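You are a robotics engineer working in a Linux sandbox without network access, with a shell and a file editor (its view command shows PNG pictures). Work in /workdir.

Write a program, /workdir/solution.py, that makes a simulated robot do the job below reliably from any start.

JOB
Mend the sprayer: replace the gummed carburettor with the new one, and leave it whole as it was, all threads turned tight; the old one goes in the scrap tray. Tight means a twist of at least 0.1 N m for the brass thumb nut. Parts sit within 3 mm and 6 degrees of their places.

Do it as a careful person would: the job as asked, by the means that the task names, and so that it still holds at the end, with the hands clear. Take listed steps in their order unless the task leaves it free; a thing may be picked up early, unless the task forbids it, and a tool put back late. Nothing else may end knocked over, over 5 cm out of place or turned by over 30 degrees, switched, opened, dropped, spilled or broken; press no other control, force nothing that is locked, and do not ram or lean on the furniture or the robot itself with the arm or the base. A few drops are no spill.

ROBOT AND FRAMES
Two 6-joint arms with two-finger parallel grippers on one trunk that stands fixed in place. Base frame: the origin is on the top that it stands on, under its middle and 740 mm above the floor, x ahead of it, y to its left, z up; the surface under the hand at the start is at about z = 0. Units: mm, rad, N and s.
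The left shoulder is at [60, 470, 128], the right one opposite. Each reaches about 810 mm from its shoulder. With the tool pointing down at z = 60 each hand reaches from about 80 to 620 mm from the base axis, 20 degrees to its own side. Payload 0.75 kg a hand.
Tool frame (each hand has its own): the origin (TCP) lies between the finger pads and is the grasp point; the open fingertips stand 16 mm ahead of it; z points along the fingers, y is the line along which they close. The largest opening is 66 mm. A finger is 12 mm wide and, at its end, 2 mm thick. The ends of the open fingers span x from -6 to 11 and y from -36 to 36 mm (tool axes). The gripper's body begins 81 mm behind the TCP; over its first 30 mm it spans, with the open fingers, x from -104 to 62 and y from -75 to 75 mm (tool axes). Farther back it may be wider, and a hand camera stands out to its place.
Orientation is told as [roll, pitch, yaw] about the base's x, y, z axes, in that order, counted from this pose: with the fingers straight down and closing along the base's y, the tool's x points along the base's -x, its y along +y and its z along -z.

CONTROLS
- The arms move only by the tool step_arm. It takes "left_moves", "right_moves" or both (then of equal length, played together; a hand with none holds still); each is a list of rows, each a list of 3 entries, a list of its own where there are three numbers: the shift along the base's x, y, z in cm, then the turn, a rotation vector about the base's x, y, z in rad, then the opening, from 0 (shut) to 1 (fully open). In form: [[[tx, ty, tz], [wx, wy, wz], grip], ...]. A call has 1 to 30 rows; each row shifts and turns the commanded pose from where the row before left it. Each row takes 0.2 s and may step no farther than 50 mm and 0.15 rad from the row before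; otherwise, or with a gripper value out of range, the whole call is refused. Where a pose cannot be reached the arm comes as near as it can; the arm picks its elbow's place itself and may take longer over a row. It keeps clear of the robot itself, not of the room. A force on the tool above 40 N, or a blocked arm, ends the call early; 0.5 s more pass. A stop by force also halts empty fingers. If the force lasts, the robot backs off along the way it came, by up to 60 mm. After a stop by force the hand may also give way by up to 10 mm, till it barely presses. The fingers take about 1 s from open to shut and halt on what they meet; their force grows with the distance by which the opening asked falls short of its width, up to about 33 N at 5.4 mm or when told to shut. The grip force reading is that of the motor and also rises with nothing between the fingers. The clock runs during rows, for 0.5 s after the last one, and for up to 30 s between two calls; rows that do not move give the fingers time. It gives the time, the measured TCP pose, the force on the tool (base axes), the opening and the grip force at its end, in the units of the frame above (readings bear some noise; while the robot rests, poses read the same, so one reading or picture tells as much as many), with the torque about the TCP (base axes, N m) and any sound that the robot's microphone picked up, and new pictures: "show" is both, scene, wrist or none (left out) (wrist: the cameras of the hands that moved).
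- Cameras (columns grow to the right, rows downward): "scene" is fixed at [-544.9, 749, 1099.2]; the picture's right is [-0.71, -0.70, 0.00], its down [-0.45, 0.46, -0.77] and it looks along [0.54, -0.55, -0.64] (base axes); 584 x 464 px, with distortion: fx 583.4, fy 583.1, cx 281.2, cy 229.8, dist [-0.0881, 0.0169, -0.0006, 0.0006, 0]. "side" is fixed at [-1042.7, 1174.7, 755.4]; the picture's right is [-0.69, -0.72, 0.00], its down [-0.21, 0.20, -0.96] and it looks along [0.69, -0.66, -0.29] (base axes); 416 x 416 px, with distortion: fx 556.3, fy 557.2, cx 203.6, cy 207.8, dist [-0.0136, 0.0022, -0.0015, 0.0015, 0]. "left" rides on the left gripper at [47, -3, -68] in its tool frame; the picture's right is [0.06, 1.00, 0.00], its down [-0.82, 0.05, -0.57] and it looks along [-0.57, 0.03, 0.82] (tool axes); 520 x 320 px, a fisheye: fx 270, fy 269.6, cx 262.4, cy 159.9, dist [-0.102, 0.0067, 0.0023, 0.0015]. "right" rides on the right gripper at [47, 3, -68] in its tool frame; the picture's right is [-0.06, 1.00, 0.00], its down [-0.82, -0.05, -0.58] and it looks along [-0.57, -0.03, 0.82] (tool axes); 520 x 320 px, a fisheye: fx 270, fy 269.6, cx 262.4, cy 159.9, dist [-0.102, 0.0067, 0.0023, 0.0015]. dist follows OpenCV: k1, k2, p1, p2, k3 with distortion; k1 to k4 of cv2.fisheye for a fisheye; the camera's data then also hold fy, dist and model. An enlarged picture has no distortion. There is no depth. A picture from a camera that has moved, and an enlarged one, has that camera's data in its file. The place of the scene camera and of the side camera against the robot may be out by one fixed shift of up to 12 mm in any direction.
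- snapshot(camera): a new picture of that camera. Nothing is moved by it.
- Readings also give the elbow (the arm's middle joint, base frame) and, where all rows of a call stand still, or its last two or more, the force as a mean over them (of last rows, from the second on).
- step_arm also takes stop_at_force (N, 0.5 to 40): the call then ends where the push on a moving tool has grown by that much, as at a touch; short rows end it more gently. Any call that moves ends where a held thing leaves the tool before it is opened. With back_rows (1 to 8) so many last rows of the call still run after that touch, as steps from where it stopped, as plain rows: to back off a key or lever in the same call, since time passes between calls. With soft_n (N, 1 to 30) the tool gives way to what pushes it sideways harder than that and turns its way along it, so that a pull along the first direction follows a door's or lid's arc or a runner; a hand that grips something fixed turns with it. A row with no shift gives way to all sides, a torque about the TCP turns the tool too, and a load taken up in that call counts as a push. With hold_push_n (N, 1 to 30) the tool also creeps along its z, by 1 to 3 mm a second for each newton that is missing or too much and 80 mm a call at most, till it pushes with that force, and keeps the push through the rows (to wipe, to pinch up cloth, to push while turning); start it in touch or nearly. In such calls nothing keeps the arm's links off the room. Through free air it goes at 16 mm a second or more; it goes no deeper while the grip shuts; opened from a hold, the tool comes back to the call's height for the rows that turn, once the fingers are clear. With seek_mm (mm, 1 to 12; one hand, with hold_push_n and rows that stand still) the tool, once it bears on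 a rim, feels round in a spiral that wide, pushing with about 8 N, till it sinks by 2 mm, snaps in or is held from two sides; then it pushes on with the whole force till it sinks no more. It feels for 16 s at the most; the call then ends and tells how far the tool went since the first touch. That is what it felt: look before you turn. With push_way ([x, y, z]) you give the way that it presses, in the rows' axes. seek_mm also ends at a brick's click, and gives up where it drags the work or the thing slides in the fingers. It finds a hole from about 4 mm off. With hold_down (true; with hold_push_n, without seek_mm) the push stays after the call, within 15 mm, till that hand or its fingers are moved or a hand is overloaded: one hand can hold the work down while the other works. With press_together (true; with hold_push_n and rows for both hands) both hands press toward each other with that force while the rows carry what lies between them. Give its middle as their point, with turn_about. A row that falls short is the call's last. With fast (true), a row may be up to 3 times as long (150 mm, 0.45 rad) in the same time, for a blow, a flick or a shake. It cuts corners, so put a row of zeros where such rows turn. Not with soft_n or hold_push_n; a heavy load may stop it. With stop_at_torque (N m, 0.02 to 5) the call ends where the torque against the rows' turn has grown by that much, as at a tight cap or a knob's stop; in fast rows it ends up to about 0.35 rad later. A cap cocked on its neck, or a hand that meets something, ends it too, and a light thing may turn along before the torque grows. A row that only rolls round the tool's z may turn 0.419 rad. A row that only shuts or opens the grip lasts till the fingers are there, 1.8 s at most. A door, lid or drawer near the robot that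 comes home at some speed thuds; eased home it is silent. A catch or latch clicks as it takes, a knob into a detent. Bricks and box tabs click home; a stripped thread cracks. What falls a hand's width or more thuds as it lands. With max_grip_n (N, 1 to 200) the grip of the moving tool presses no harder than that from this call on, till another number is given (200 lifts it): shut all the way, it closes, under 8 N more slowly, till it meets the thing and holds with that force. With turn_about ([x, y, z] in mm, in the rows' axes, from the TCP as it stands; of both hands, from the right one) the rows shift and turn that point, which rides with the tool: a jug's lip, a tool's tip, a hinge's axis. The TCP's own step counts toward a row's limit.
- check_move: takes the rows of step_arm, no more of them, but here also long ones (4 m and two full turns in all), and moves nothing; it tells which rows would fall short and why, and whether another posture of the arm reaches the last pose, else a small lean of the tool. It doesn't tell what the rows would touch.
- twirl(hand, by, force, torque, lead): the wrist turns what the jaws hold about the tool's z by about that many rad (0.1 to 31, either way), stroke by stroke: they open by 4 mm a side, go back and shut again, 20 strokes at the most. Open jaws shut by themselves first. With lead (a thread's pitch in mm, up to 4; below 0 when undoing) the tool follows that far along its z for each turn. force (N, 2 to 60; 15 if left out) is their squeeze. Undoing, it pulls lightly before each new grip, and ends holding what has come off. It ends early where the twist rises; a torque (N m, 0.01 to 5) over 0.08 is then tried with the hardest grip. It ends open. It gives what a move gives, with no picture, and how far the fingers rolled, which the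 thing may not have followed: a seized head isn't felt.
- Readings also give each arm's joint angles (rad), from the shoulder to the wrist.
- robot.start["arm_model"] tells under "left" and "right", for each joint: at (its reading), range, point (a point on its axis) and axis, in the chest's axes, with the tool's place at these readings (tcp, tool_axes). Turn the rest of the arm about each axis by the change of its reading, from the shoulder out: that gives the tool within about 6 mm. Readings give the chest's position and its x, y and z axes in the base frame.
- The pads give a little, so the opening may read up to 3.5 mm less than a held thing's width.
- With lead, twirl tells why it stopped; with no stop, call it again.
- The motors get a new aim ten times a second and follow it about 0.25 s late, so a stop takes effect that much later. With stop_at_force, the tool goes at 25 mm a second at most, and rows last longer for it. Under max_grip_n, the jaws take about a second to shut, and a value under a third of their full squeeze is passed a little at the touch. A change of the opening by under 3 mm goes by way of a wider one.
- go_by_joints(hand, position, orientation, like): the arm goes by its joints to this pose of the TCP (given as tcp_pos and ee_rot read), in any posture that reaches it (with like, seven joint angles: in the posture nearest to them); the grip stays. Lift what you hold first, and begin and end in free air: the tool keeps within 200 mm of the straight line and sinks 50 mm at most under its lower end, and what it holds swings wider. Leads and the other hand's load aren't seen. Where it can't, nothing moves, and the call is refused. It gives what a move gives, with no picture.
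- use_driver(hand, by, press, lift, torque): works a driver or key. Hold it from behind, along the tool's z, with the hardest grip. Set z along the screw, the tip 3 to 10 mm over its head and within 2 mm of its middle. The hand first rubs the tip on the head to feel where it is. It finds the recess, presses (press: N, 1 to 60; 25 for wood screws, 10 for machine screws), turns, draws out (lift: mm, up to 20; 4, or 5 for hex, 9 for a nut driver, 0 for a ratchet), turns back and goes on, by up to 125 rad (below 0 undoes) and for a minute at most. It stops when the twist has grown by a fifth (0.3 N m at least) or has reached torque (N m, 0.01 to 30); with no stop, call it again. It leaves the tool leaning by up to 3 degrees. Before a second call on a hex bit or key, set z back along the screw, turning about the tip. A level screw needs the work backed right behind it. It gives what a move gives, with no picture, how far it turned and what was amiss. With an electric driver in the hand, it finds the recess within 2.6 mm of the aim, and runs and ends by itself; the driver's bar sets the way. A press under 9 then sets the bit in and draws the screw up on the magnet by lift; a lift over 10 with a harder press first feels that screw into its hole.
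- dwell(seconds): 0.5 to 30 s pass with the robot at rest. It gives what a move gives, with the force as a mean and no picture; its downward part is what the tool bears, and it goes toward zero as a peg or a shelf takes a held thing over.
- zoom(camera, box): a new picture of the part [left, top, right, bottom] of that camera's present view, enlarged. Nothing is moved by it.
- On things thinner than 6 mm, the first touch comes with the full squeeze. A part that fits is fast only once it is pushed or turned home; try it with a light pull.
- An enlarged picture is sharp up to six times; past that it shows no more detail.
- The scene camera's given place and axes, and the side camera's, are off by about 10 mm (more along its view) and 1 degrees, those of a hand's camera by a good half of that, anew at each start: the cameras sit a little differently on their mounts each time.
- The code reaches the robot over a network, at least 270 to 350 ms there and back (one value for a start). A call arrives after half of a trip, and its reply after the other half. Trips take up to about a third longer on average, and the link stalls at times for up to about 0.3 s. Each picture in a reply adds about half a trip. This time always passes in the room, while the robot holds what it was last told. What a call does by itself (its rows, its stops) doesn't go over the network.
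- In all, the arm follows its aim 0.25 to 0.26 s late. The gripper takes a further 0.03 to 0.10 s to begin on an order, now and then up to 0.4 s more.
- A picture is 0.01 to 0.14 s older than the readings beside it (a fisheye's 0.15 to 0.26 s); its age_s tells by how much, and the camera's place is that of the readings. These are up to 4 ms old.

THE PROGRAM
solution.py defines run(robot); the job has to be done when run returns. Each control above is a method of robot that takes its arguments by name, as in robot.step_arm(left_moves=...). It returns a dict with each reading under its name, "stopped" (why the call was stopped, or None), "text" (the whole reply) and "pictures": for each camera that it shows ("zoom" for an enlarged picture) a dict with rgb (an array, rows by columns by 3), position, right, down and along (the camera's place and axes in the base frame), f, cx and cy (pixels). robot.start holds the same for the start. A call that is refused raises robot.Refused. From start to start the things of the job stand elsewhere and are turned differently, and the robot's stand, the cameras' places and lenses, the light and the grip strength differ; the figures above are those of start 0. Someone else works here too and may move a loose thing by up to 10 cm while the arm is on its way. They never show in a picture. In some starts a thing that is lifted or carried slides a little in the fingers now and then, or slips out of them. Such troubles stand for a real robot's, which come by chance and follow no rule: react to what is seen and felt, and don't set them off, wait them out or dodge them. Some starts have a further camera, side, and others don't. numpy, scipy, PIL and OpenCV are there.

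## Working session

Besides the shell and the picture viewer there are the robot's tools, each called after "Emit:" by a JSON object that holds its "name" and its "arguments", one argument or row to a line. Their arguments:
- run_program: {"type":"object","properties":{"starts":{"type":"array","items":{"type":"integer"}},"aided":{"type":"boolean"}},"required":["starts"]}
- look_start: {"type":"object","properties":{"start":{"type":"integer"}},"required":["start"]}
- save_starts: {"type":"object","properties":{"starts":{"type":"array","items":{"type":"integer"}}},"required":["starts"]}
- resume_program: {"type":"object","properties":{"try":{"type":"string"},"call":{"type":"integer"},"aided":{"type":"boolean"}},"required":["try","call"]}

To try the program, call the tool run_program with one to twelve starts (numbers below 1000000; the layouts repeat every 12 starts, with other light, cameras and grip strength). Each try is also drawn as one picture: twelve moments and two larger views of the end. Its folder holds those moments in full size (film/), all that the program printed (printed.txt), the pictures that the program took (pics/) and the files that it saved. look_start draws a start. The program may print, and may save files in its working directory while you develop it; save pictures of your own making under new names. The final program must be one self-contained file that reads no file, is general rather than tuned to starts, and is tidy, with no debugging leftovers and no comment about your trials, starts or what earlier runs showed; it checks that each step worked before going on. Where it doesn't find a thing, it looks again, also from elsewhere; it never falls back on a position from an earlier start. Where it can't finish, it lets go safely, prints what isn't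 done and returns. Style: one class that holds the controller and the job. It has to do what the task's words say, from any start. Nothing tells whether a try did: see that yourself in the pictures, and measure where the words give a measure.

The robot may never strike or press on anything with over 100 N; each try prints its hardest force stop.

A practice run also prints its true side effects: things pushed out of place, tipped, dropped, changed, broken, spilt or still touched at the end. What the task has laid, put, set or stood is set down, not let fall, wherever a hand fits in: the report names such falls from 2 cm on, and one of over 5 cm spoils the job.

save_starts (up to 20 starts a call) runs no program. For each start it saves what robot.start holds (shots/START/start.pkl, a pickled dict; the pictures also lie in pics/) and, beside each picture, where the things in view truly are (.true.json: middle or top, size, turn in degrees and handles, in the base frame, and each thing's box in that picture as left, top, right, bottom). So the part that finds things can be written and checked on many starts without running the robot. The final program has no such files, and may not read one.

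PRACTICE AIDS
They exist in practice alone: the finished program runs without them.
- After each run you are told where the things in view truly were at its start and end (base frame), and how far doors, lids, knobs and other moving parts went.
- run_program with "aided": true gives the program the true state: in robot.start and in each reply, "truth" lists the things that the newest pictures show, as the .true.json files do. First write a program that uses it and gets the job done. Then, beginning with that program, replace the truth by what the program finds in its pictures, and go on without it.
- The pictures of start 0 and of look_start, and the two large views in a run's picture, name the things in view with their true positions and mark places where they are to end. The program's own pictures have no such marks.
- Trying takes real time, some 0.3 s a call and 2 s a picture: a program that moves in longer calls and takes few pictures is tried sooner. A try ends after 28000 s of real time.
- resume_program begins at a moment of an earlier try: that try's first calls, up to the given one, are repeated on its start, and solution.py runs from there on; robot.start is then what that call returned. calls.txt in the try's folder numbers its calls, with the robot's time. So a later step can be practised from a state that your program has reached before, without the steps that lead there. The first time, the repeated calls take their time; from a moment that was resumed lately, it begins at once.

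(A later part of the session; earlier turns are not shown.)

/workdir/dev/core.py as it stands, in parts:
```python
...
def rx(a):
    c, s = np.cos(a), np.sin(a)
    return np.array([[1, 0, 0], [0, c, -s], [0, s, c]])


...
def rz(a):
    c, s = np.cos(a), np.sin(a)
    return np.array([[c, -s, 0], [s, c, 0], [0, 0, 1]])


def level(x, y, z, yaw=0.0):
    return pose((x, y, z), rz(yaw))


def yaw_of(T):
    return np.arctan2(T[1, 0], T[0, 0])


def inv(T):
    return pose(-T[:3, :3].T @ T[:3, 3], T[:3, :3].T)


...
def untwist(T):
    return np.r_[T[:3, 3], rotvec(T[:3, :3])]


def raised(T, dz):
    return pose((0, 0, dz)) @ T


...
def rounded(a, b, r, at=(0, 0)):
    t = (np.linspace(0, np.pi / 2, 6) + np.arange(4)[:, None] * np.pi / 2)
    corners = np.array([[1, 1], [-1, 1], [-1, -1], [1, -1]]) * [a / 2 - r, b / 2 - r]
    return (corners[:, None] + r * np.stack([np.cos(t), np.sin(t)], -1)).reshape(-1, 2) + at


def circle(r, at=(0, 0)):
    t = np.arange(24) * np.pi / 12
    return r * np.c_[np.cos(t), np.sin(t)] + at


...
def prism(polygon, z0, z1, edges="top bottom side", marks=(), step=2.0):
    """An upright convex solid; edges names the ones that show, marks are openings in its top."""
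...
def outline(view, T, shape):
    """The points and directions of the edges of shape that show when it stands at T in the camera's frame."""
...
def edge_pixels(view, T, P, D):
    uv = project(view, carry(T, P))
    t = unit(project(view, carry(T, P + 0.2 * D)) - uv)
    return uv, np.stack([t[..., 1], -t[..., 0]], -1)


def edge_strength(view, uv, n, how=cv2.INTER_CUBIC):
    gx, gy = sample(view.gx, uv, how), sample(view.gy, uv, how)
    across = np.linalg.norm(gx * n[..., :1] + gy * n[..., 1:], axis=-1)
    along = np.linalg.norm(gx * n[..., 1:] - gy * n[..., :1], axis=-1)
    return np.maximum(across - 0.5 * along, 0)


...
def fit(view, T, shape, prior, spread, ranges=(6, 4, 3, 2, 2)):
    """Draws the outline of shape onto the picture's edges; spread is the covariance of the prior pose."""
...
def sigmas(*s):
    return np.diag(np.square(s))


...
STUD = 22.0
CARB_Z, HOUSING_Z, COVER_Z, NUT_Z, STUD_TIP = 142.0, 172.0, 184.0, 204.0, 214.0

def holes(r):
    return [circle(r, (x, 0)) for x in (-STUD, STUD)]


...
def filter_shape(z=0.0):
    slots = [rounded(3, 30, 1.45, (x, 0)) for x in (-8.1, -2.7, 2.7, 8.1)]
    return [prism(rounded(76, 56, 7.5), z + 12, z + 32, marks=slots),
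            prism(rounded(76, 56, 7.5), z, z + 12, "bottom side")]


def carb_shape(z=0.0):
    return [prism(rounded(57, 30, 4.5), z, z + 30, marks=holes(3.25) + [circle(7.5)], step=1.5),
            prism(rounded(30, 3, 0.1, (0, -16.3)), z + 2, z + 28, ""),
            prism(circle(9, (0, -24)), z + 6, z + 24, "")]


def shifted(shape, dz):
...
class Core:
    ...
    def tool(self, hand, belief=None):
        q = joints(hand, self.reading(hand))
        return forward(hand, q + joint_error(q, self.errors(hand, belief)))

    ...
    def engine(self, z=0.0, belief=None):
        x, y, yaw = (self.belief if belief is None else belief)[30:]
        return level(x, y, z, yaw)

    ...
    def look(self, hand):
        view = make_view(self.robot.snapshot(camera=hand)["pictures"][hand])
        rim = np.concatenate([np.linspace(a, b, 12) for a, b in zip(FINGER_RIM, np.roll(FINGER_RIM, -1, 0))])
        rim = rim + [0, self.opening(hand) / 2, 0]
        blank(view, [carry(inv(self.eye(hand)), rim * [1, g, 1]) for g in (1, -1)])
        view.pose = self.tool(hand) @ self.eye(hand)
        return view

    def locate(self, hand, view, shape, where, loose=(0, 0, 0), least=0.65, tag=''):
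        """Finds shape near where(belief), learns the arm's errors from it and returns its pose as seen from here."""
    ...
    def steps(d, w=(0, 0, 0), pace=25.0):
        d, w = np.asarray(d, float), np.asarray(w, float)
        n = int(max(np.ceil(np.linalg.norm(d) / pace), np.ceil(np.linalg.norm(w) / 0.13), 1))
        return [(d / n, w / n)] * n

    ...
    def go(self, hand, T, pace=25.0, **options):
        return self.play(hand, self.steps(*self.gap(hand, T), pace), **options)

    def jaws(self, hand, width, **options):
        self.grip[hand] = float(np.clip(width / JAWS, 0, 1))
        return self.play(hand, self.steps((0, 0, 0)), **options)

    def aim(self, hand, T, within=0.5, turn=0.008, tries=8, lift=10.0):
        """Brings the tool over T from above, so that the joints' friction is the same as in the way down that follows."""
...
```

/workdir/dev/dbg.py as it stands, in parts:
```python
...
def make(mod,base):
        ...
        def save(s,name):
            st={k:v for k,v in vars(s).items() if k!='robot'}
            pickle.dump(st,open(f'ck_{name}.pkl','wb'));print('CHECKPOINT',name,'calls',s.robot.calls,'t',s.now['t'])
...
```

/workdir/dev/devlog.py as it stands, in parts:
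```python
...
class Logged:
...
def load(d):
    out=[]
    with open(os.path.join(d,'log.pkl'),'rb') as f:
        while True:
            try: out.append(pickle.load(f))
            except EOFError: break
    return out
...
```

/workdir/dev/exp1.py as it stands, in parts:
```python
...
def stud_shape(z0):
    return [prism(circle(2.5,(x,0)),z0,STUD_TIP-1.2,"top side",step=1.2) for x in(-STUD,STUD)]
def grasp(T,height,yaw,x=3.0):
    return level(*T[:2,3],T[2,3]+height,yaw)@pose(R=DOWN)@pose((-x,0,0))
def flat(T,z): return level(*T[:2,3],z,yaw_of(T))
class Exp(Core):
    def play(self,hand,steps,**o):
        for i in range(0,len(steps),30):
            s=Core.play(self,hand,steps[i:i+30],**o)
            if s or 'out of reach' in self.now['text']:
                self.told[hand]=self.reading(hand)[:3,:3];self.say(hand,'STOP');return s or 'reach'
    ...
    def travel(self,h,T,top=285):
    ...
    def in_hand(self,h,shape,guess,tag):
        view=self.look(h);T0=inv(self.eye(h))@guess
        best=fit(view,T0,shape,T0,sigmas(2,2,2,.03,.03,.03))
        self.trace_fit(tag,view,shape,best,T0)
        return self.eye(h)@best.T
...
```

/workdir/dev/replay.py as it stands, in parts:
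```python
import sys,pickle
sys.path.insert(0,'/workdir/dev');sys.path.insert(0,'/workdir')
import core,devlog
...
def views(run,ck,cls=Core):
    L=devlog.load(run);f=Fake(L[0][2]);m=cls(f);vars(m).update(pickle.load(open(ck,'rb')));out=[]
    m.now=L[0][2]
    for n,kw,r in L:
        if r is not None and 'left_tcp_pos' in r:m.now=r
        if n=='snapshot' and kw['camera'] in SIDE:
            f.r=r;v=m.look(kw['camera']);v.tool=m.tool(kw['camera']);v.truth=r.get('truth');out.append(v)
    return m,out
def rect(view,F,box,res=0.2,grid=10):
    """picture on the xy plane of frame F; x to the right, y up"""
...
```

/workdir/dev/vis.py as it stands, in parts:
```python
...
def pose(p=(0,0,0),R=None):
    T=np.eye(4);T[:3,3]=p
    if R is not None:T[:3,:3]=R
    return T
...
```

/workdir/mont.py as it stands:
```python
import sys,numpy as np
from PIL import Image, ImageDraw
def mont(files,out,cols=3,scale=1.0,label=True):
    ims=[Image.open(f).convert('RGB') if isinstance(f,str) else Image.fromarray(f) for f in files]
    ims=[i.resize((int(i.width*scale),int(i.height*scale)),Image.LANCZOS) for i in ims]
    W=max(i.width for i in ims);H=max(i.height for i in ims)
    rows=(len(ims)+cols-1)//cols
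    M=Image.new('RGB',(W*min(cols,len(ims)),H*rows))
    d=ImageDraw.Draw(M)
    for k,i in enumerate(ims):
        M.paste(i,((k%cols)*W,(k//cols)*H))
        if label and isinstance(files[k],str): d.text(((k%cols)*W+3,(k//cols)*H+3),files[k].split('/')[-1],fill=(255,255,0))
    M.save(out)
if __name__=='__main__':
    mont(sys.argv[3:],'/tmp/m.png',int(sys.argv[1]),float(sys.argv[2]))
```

View /tmp/m.png

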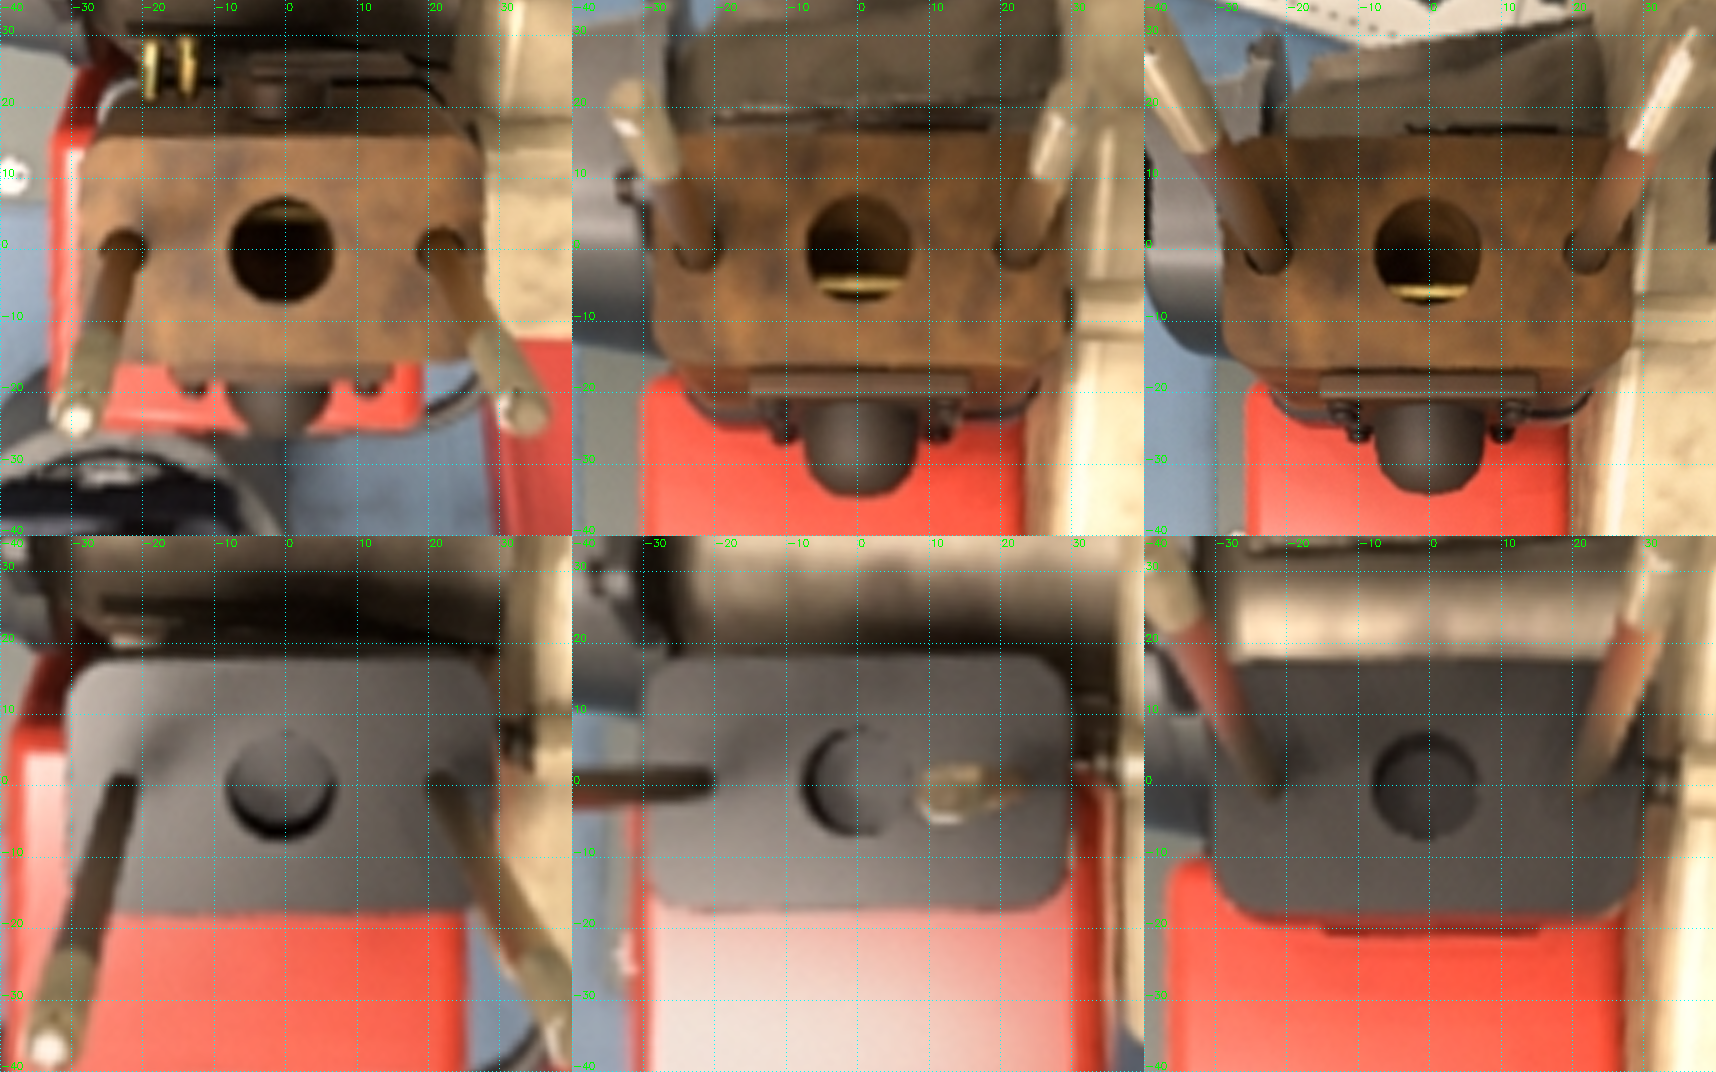

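```bash
cd /workdir && cat > /tmp/a.py <<'E'
import sys;sys.path.insert(0,'/workdir/dev')
from replay import *
from mont import mont
from scipy.optimize import minimize
m,V=views('runs/012_start7','runs/012_start7/ck_bare.pkl')
E=m.engine(142)
def strength(v,T,shape):
    P,D=outline(v,T,shape);uv,n=edge_pixels(v,T,P,D)
    return np.tanh(edge_strength(v,uv[None],n[None])/10).mean()
def carb(p):
    return [prism(rounded(p[0],p[1],p[2]),0,30,"top side",marks=holes(p[3])+[circle(p[4])],step=.7)]
p=np.array([57,32,6.5,3.3,7.5])
Ts={i:inv(V[i].pose)@E for i in (1,2,3,4)};Ts[5]=inv(V[5].pose)@V[5].tool@inv(V[4].tool)@E
for it in range(3):
    for i in Ts:
        f=fit(V[i],Ts[i],carb(p),Ts[i],sigmas(1,1,1,.005,.005,.01));Ts[i]=f.T
    r=minimize(lambda p:-sum(strength(V[i],Ts[i],carb(p)) for i in Ts),p,method='Powell',bounds=[(x-1.5,x+1.5) for x in p],options=dict(xtol=.02,maxfev=200));p=r.x;print(p,r.fun,f.score)
ims=[]
# side planes
XZ=m.engine()@pose((0,0,0),rx(np.pi/2))
ims=[rect(V[i],XZ,(-35,35,165,225),.12,5) for i in (3,4,11)]
YZ=m.engine()@pose((22,0,0),rz(np.pi/2)@rx(np.pi/2))
ims+=[rect(V[10],YZ,(-35,35,165,225),.12,5)]
ims+=[rect(V[4],m.engine()@pose((0,-16,0),rx(np.pi/2)),(-35,35,130,190),.12,5)]
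ims+=[rect(V[4],m.engine()@pose((0,0,170)),(-35,35,-45,15),.12,5)]
mont(ims,'/tmp/m.png',3)
E
python3 /tmp/a.py
```

```text
[56.79 31.88  5.74  3.34  7.49] -3.9198681805922684 0.8688524590163934
[56.99 31.84  5.78  3.35  7.49] -3.9290078534252646 0.9482288828337875
[57.03 31.85  5.8   3.37  7.5 ] -3.9320121960224084 0.9482288828337875
```

View /tmp/m.png

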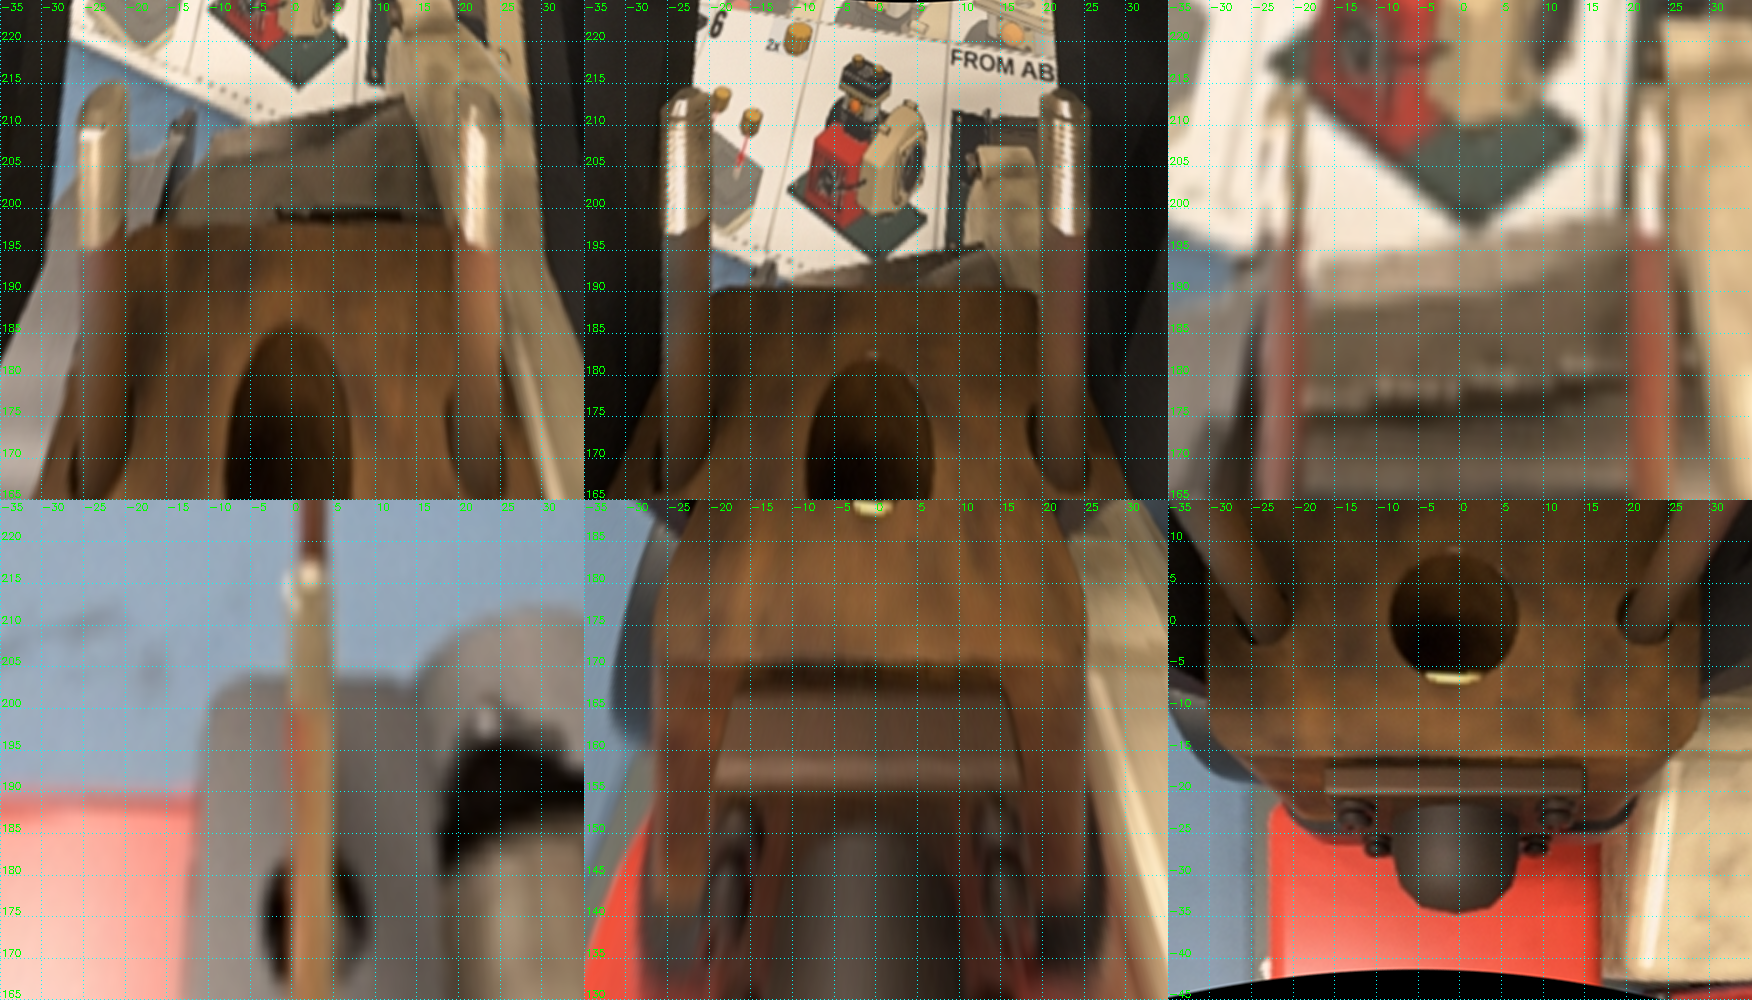

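```bash
cd /workdir && cat > /tmp/a.py <<'E'
import sys;sys.path.insert(0,'/workdir/dev')
from replay import *
from mont import mont
m,V=views('runs/012_start7','runs/012_start7/ck_bare.pkl')
box=(-110,110,-110,120)
ims=[rect(V[i],m.engine(z),box,.4,20) for i,z in ((10,150),(11,150),(12,150),(10,6),(11,6),(8,6))]
mont(ims,'/tmp/m.png',3)
E
python3 /tmp/a.py
```

```text
(no output)
```

View /tmp/m.png

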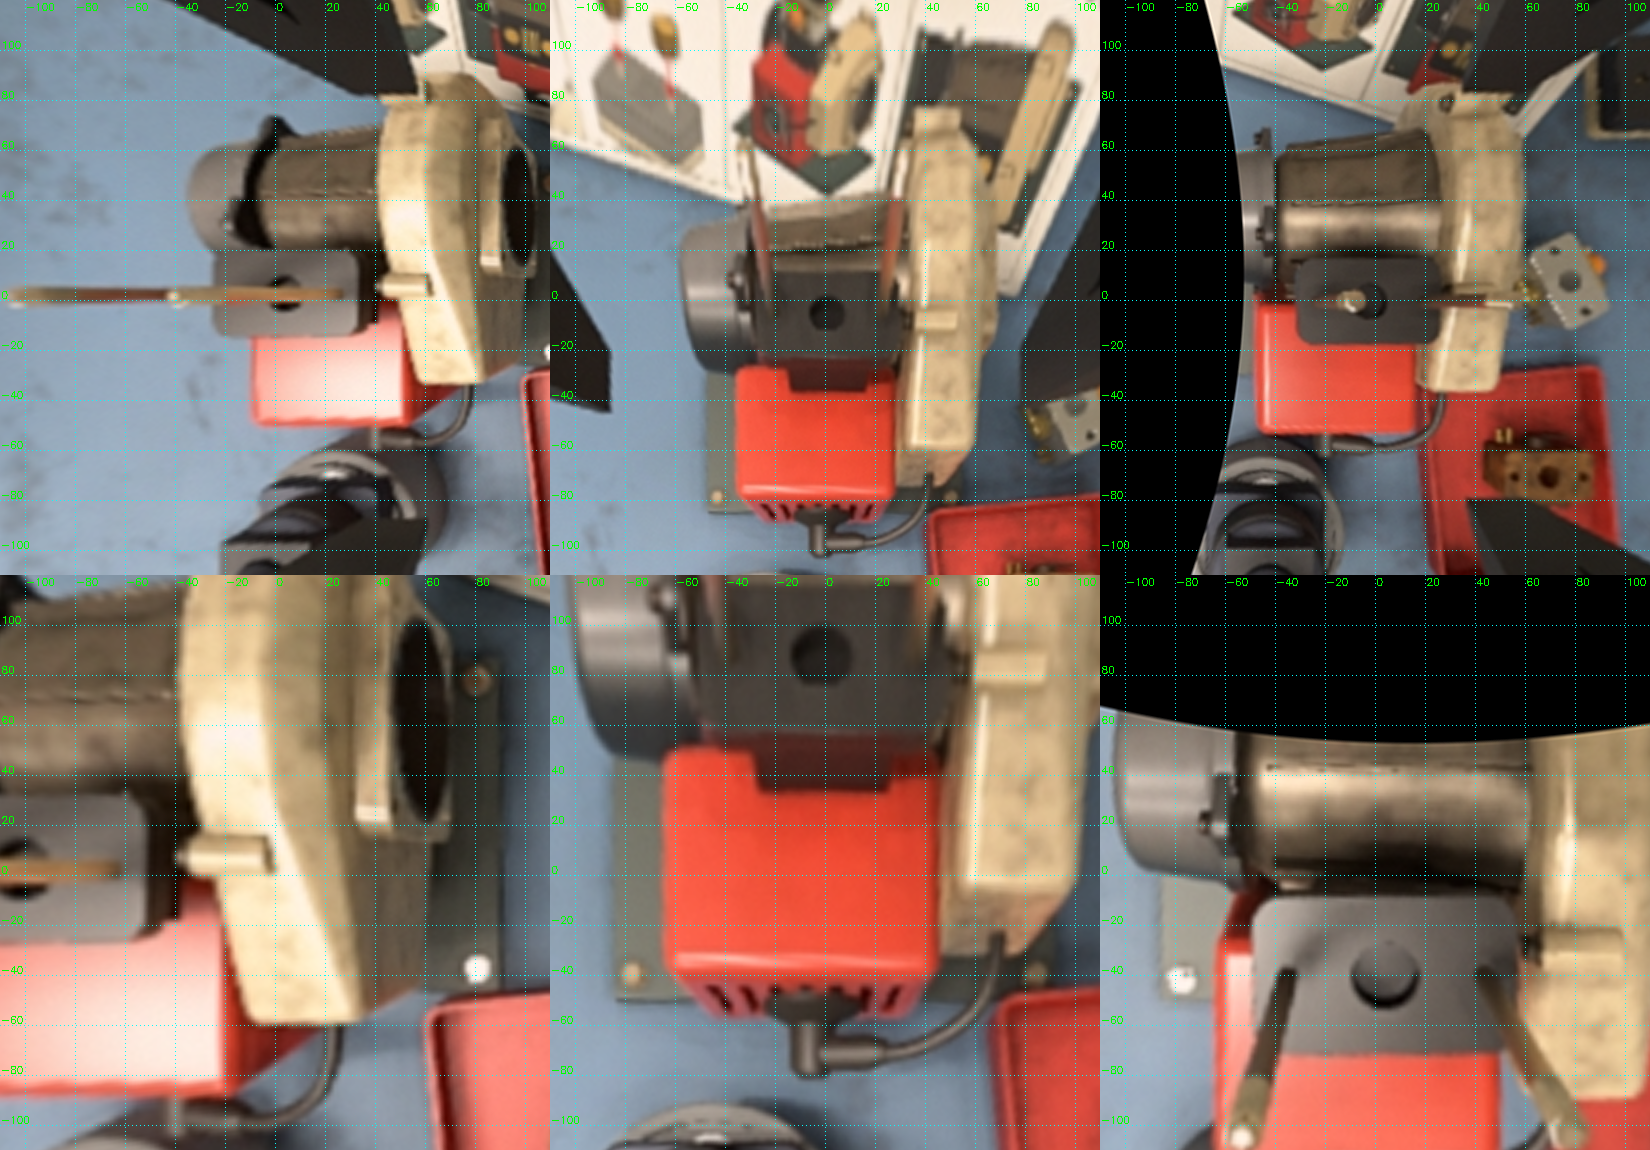

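```bash
cd /workdir
cat > /tmp/a.py <<'E'
import sys,json;sys.path.insert(0,'/workdir/dev')
from replay import *
from mont import mont
ims=[]
for s in range(12):
    st=pickle.load(open(f'shots/{s}/start.pkl','rb'))
    th={}
    for c in st['pictures']:
        for t in json.load(open(f'shots/{s}/pics/000_{c}.true.json'))['things']:
            if 'centre' in t:th[t['name']]=(t['centre'][:2],t['yaw'])
    print(s,list(st['pictures']),[(k,th.get(k)) for k in ('new carburettor','scrap tray','carburettor leaflet')])
    ims.append(st['pictures']['scene']['rgb'])
mont(ims,'/tmp/m.png',4,.8)
E
python3 /tmp/a.py
```

```text
0 ['scene', 'right', 'left', 'side'] [('new carburettor', ([179.0, -92.0], -15.0)), ('scrap tray', ([37.0, -207.0], 125.0)), ('carburettor leaflet', ([435.0, 63.0], -80.0))]
1 ['scene', 'right', 'left', 'side'] [('new carburettor', ([126.0, -248.0], -90.0)), ('scrap tray', ([181.0, -116.0], 171.0)), ('carburettor leaflet', ([408.0, -5.0], -80.0))]
2 ['scene', 'right', 'left', 'side'] [('new carburettor', ([205.0, -102.0], -6.0)), ('scrap tray', ([13.0, -211.0], 110.0)), ('carburettor leaflet', ([445.0, 32.0], -106.0))]
3 ['scene', 'right', 'left', 'side'] [('new carburettor', ([257.0, 176.0], -119.0)), ('scrap tray', ([235.0, 390.0], 90.0)), ('carburettor leaflet', None)]
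4 ['scene', 'right', 'left', 'side'] [('new carburettor', ([208.0, -155.0], -162.0)), ('scrap tray', None), ('carburettor leaflet', None)]
5 ['scene', 'right', 'left', 'side'] [('new carburettor', ([-3.0, -147.0], -36.0)), ('scrap tray', ([142.0, -291.0], -101.0)), ('carburettor leaflet', None)]
6 ['scene', 'right', 'left', 'side'] [('new carburettor', ([302.0, -26.0], -3.0)), ('scrap tray', ([230.0, 286.0], 75.0)), ('carburettor leaflet', None)]
7 ['scene', 'right', 'left', 'side'] [('new carburettor', ([161.0, -203.0], 27.0)), ('scrap tray', None), ('carburettor leaflet', None)]
8 ['scene', 'right', 'left', 'side'] [('new carburettor', ([224.0, -113.0], -107.0)), ('scrap tray', None), ('carburettor leaflet', None)]
9 ['scene', 'right', 'left', 'side'] [('new carburettor', ([277.0, 192.0], -44.0)), ('scrap tray', ([235.0, 390.0], 90.0)), ('carburettor leaflet', None)]
10 ['scene', 'right', 'left', 'side'] [('new carburettor', ([38.0, 120.0], -140.0)), ('scrap tray', None), ('carburettor leaflet', ([351.0, 72.0], -89.0))]
11 ['scene', 'right', 'left', 'side'] [('new carburettor', ([222.0, -207.0], -18.0)), ('scrap tray', None), ('carburettor leaflet', None)]
```

View /tmp/m.png

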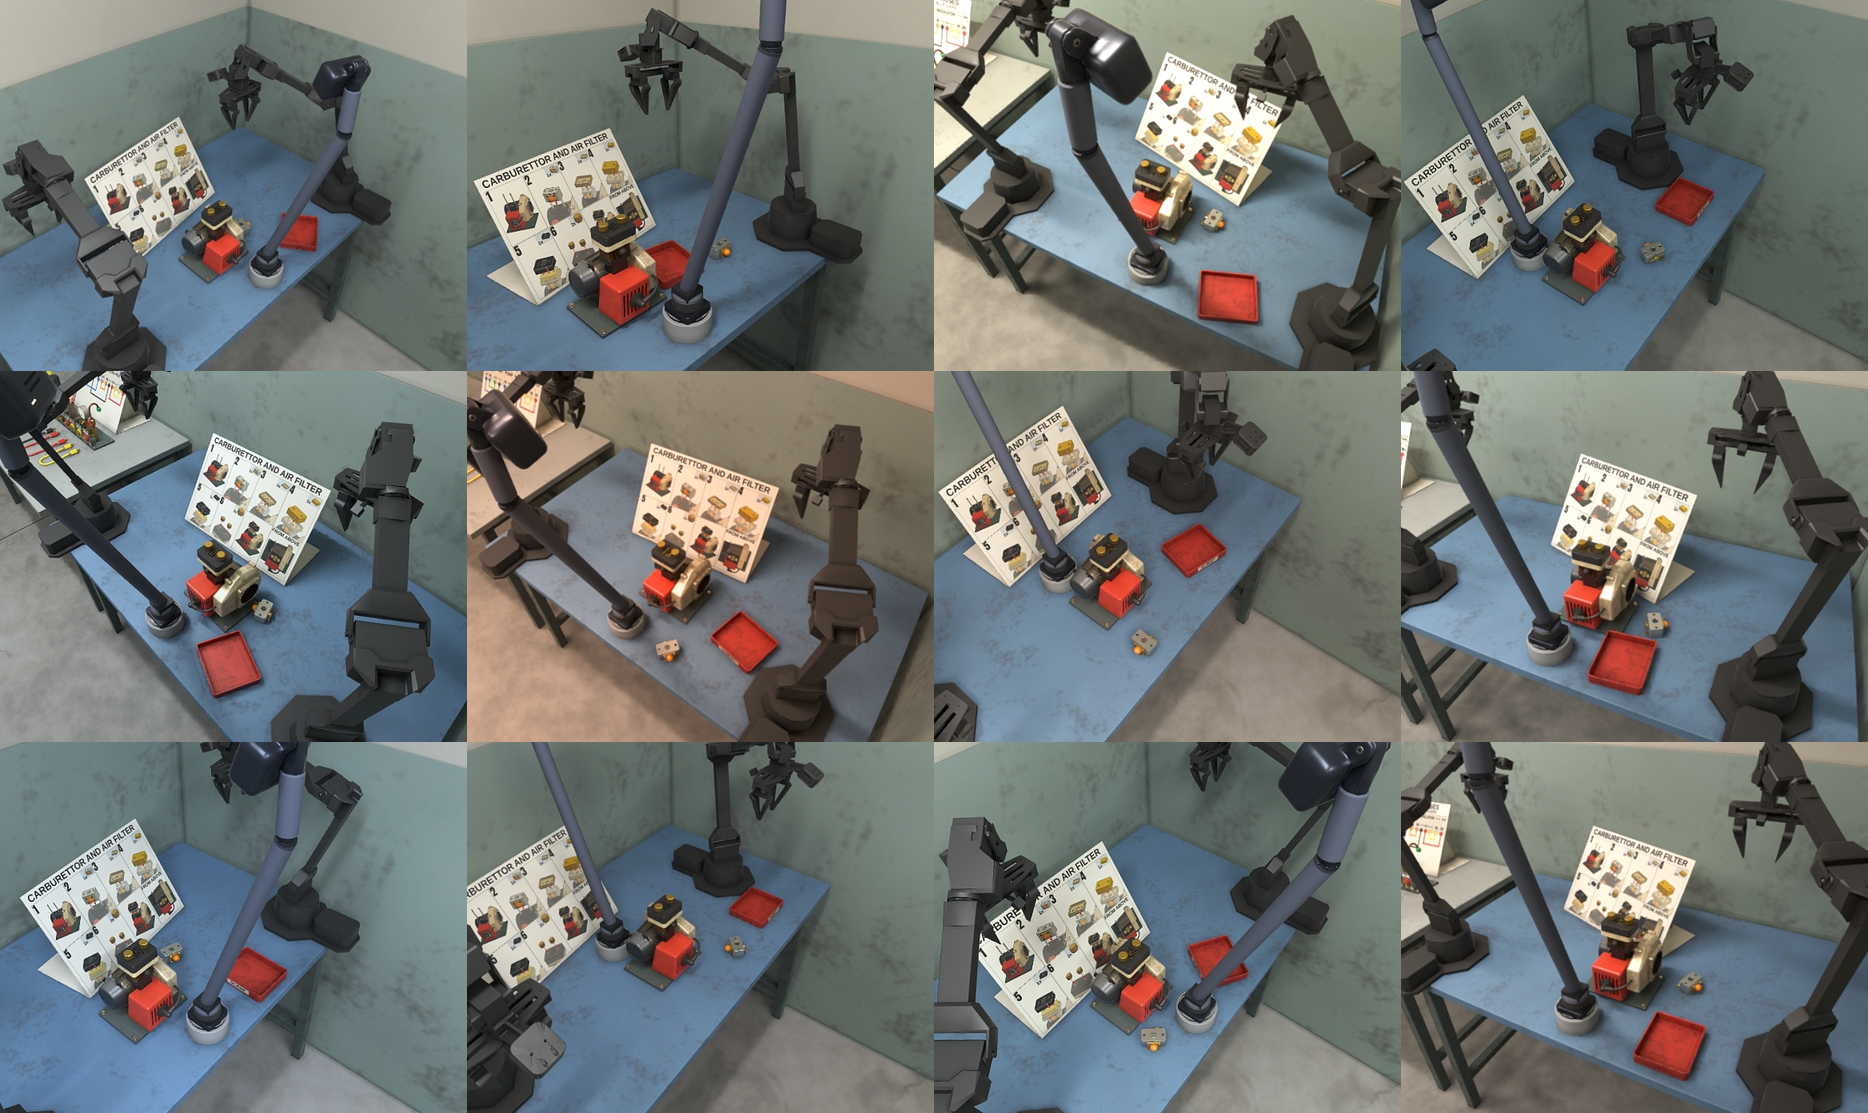

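```bash
cd /workdir && tail -1 runs/012_start7/calls.txt && python3 - <<'E'
s=open('dev/core.py').read()
s=s.replace("204.0, 214.0","204.0, 213.0")
s=s.replace("""prism(rounded(57, 30, 4.5), z, z + 30, marks=holes(3.25) + [circle(7.5)], step=1.5),
            prism(rounded(30, 3, 0.1, (0, -16.3)), z + 2, z + 28, ""),
            prism(circle(9, (0, -24)), z + 6, z + 24, "")]""","""prism(rounded(57, 31.9, 5.8), z, z + 30, marks=holes(3.35) + [circle(7.5)], step=1.5),
            prism(rounded(31, 4, 0.1, (0, -18)), z + 2, z + 28, ""),
            prism(circle(8.5, (0, -25)), z + 7, z + 23, "")]""")
s=s.replace("for x in (-8.1, -2.7, 2.7, 8.1)]","for x in (-8.1, -2.7, 2.7, 8.1)] + holes(3.35)")
open('dev/core.py','w').write(s)
s=open('dev/exp1.py').read()
s=s.replace("def grasp(","""def flange_shape():
    return [prism(rounded(60,36,7),CARB_Z-8,CARB_Z,"top",marks=[circle(7.5)],step=1.5)]
def grasp(""")
s+='''
    def insert(self,h,G,seat):
        T=self.engine(STUD_TIP+4)@inv(G)
        self.travel(h,raised(T,12));self.verbose=True
        self.aim(h,T,within=.5);self.verbose=False;self.say(h,'aimed');self.look(h)
        for k in range(5):
            self.play(h,self.steps((0,0,-3),pace=1.5));self.say(h,' in');print('     part',untwist(inv(self.engine())@self.tool(h)@G))
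        self.look(h)
        z=(self.tool(h)@G)[2,3]
        if z>STUD_TIP-5:return False
        self.play(h,self.steps((0,0,seat+10-z),pace=3));self.say(h,' down');print('     part',untwist(inv(self.engine())@self.tool(h)@G))
        self.play(h,self.steps((0,0,-22),pace=1.2),stop_at_force=10);self.say(h,' seat');print('     part',untwist(inv(self.engine())@self.tool(h)@G))
        self.look(h)
        return True
'''
open('dev/exp1.py','w').write(s)
E
cat > solution.py <<'E'
import sys,time,pickle
sys.path.insert(0,'/workdir/dev')
import core,dbg
from exp1 import *
def run(robot):
    m=dbg.make(core,Exp)(dbg.Logged(robot));m.load('/workdir/runs/012_start7/ck_bare.pkl');h='right';m.verbose=False
    v=m.look(h);m.locate(h,v,stud_shape(CARB_Z)+flange_shape(),lambda b:m.engine(0,b),tag='studs')
    C=level(161,-197,0,np.radians(27))
    for up,loose in((90,(8,8,.1)),(45,(2,2,.02))):
        T=grasp(C,32,yaw_of(C)+np.pi/2)
        if up==90:m.travel(h,raised(T,up)@pose((10,0,0)))
        else:m.go(h,raised(T,up))
        v=m.look(h);C=flat(m.locate(h,v,carb_shape(),lambda b:C,loose=loose,tag='new'),0)
    T=grasp(C,32,yaw_of(C)+np.pi/2)
    m.aim(h,raised(T,26),within=.8)
    m.play(h,m.steps((0,0,T[2,3]-m.tool(h)[2,3]),pace=3));m.say(h,'at carb')
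    m.jaws(h,0);m.say(h,'shut')
    G=m.in_hand(h,carb_shape(),inv(m.tool(h))@C,'held')
    m.play(h,m.steps((0,0,40),pace=8))
    m.travel(h,m.engine(STUD_TIP+20)@inv(G))
    G=m.in_hand(h,carb_shape(),G,'held');m.G=G
    m.save('newup')
    if not m.insert(h,G,CARB_Z):return
    m.jaws(h,66);m.say(h,'open')
    m.play(h,m.steps((0,0,70),pace=8))
    v=m.look(h);m.locate(h,v,shifted(carb_shape(),CARB_Z)+stud_shape(HOUSING_Z),lambda b:m.engine(0,b),tag='carb')
    T=grasp(m.engine(HOUSING_Z),20,np.pi/2)
    m.travel(h,raised(T,55)@pose((10,0,0)))
    v=m.look(h);m.locate(h,v,shifted(carb_shape(),CARB_Z)+stud_shape(HOUSING_Z),lambda b:m.engine(0,b),tag='carb')
    m.save('newon')
    C=flat(m.F,0)
    T=grasp(C,20,yaw_of(C)+np.pi)
    m.travel(h,raised(T,60)@pose((10,0,0)))
    v=m.look(h);C=flat(m.locate(h,v,filter_shape(),lambda b:C,loose=(3,3,.03),tag='filter'),0)
    T=grasp(C,20,yaw_of(C)+np.pi)
    m.aim(h,raised(T,38),within=.8)
    m.play(h,m.steps((0,0,T[2,3]-m.tool(h)[2,3]),pace=3));m.say(h,'at filter')
    m.jaws(h,0);m.say(h,'shut')
    G=m.in_hand(h,filter_shape(),inv(m.tool(h))@C,'held')
    m.play(h,m.steps((0,0,40),pace=8))
    m.travel(h,m.engine(STUD_TIP+20)@inv(G))
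    G=m.in_hand(h,filter_shape(),G,'held');m.G=G
    m.save('filterback')
    if not m.insert(h,G,HOUSING_Z):return
    m.jaws(h,66);m.say(h,'open')
    m.play(h,m.steps((0,0,60),pace=8))
    v=m.look(h);m.locate(h,v,shifted(filter_shape(),HOUSING_Z)+stud_shape(NUT_Z),lambda b:m.engine(0,b),tag='eng')
    m.save('filteron')
E
```

```text
214 408.7 s snapshot
```

Emit:
{"name": "resume_program", "arguments": {
  "try": "012_start7",
  "call": 214,
  "aided": true
}}

```text
start 7: the program ran to its end; ended at 555 s after 92 calls; force stops 14, the hardest at 53 N; side effects: none; picture: runs/013_start7/film.png
truly, at the start (base frame, mm): new carburettor middle [161.0, -203.0, 15.0], turned 27.0 degrees; cream filter housing middle [145.0, -40.0, 178.0], turned -90.0 degrees; black filter cover middle [145.0, -40.0, 194.0], turned -90.0 degrees; brass thumb nut middle [145.0, -18.0, 211.0], turned -90.0 degrees; brass thumb nut middle [145.0, -62.0, 211.0], turned -90.0 degrees; gummed carburettor middle [141.0, -40.0, 157.0], turned -90.0 degrees; scrap tray top [28.0, -171.0, 4.0], turned 6.0 degrees
truly, at the end (base frame, mm): new carburettor middle [171.0, -188.0, 15.0], turned 18.0 degrees; cream filter housing middle [288.0, -267.0, 6.0], turned -89.0 degrees; yellow filter foam middle [287.0, -267.0, 15.0], turned -89.0 degrees; black filter cover middle [287.0, -267.0, 22.0], turned -89.0 degrees; brass thumb nut middle [152.0, -338.0, 8.0], turned -171.0 degrees; brass thumb nut middle [202.0, -334.0, 8.0], turned -174.0 degrees; gummed carburettor middle [29.0, -185.0, 19.0], turned -90.0 degrees; scrap tray top [28.0, -171.0, 4.0], turned 6.0 degrees; scrap tray middle [28.0, -171.0, 12.0], turned 6.0 degrees
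e | ['right hand out of reach, approached as far as the arm can: row 8 (row 8: the arm is stretched; short by 4.0 mm and 0.0 rad)', "right joints allow a turn about the tool's z of: [1.571, -2.967]", 'stops so far: 18, the hardest at 53 N']
 down t=548 tool [  3.66  79.6  320.6 ] [23.56  3.15 14.32] F [0.3, -3.8, -0.3] M [0.35, -0.06, -0.06] open 0.0 24.4 None | ['right hand out of reach, approached as far as the arm can: row 8 (row 8: the arm is stretched; short by 4.0 mm and 0.0 rad)', "right joints allow a turn about the tool's z of: [1.571, -2.967]", 'stops so far: 18, the hardest at 53 N']
     part [113.48   6.16 143.6    0.     0.01   0.  ]
STOP t=550 tool [  3.07  81.68 310.49] [22.66  3.61 14.1 ] F [0.9, -12.5, -7.1] M [0.29, 0.06, 0.01] open 0.0 24.0 stopped in row 5 (right hand): the force on the tool changed by as much as was asked; the commanded pose now lies on the row's line, as far along as the tool got | ["right joints allow a turn about the tool's z of: [1.571, -2.967]", 'stops so far: 18, the hardest at 53 N', "stopped in row 5 (right hand): the force on the tool changed by as much as was asked; the commanded pose now lies on the row's line, as far along as the tool got"]
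 seat t=550 tool [  3.07  81.68 310.49] [22.66  3.61 14.1 ] F [0.9, -12.5, -7.1] M [0.29, 0.06, 0.01] open 0.0 24.0 stopped in row 5 (right hand): the force on the tool changed by as much as was asked; the commanded pose now lies on the row's line, as far along as the tool got | ["right joints allow a turn about the tool's z of: [1.571, -2.967]", 'stops so far: 18, the hardest at 53 N', "stopped in row 5 (right hand): the force on the tool changed by as much as was asked; the commanded pose now lies on the row's line, as far along as the tool got"]
     part [114.82   4.21 136.85  -0.    -0.01  -0.  ]
open t=553 tool [  2.69  84.7  302.56] [22.04  3.71 14.08] F [0.8, -0.8, -4.1] M [0.33, -0.02, -0.05] open 65.5 0.0 None | ["right joints allow a turn about the tool's z of: [1.571, -2.967]", 'stops so far: 18, the hardest at 53 N']
STOP t=554 tool [  3.17  82.13 312.4 ] [22.71  3.38 14.3 ] F [-0.4, -6.8, -2.8] M [0.28, -0.04, -0.02] open 65.5 0.0 None | ['right hand out of reach, approached as far as the arm can: row 1 (row 1: the arm is stretched; short by 5.0 mm and 0.0 rad)', "right joints allow a turn about the tool's z of: [1.571, -2.967]", 'stops so far: 18, the hardest at 53 N']
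  fit 31 eng 0.00 doubt 0.0 [0. 0. 0.] [0. 0. 0.]
CHECKPOINT filteron calls 92 t 553.9
```

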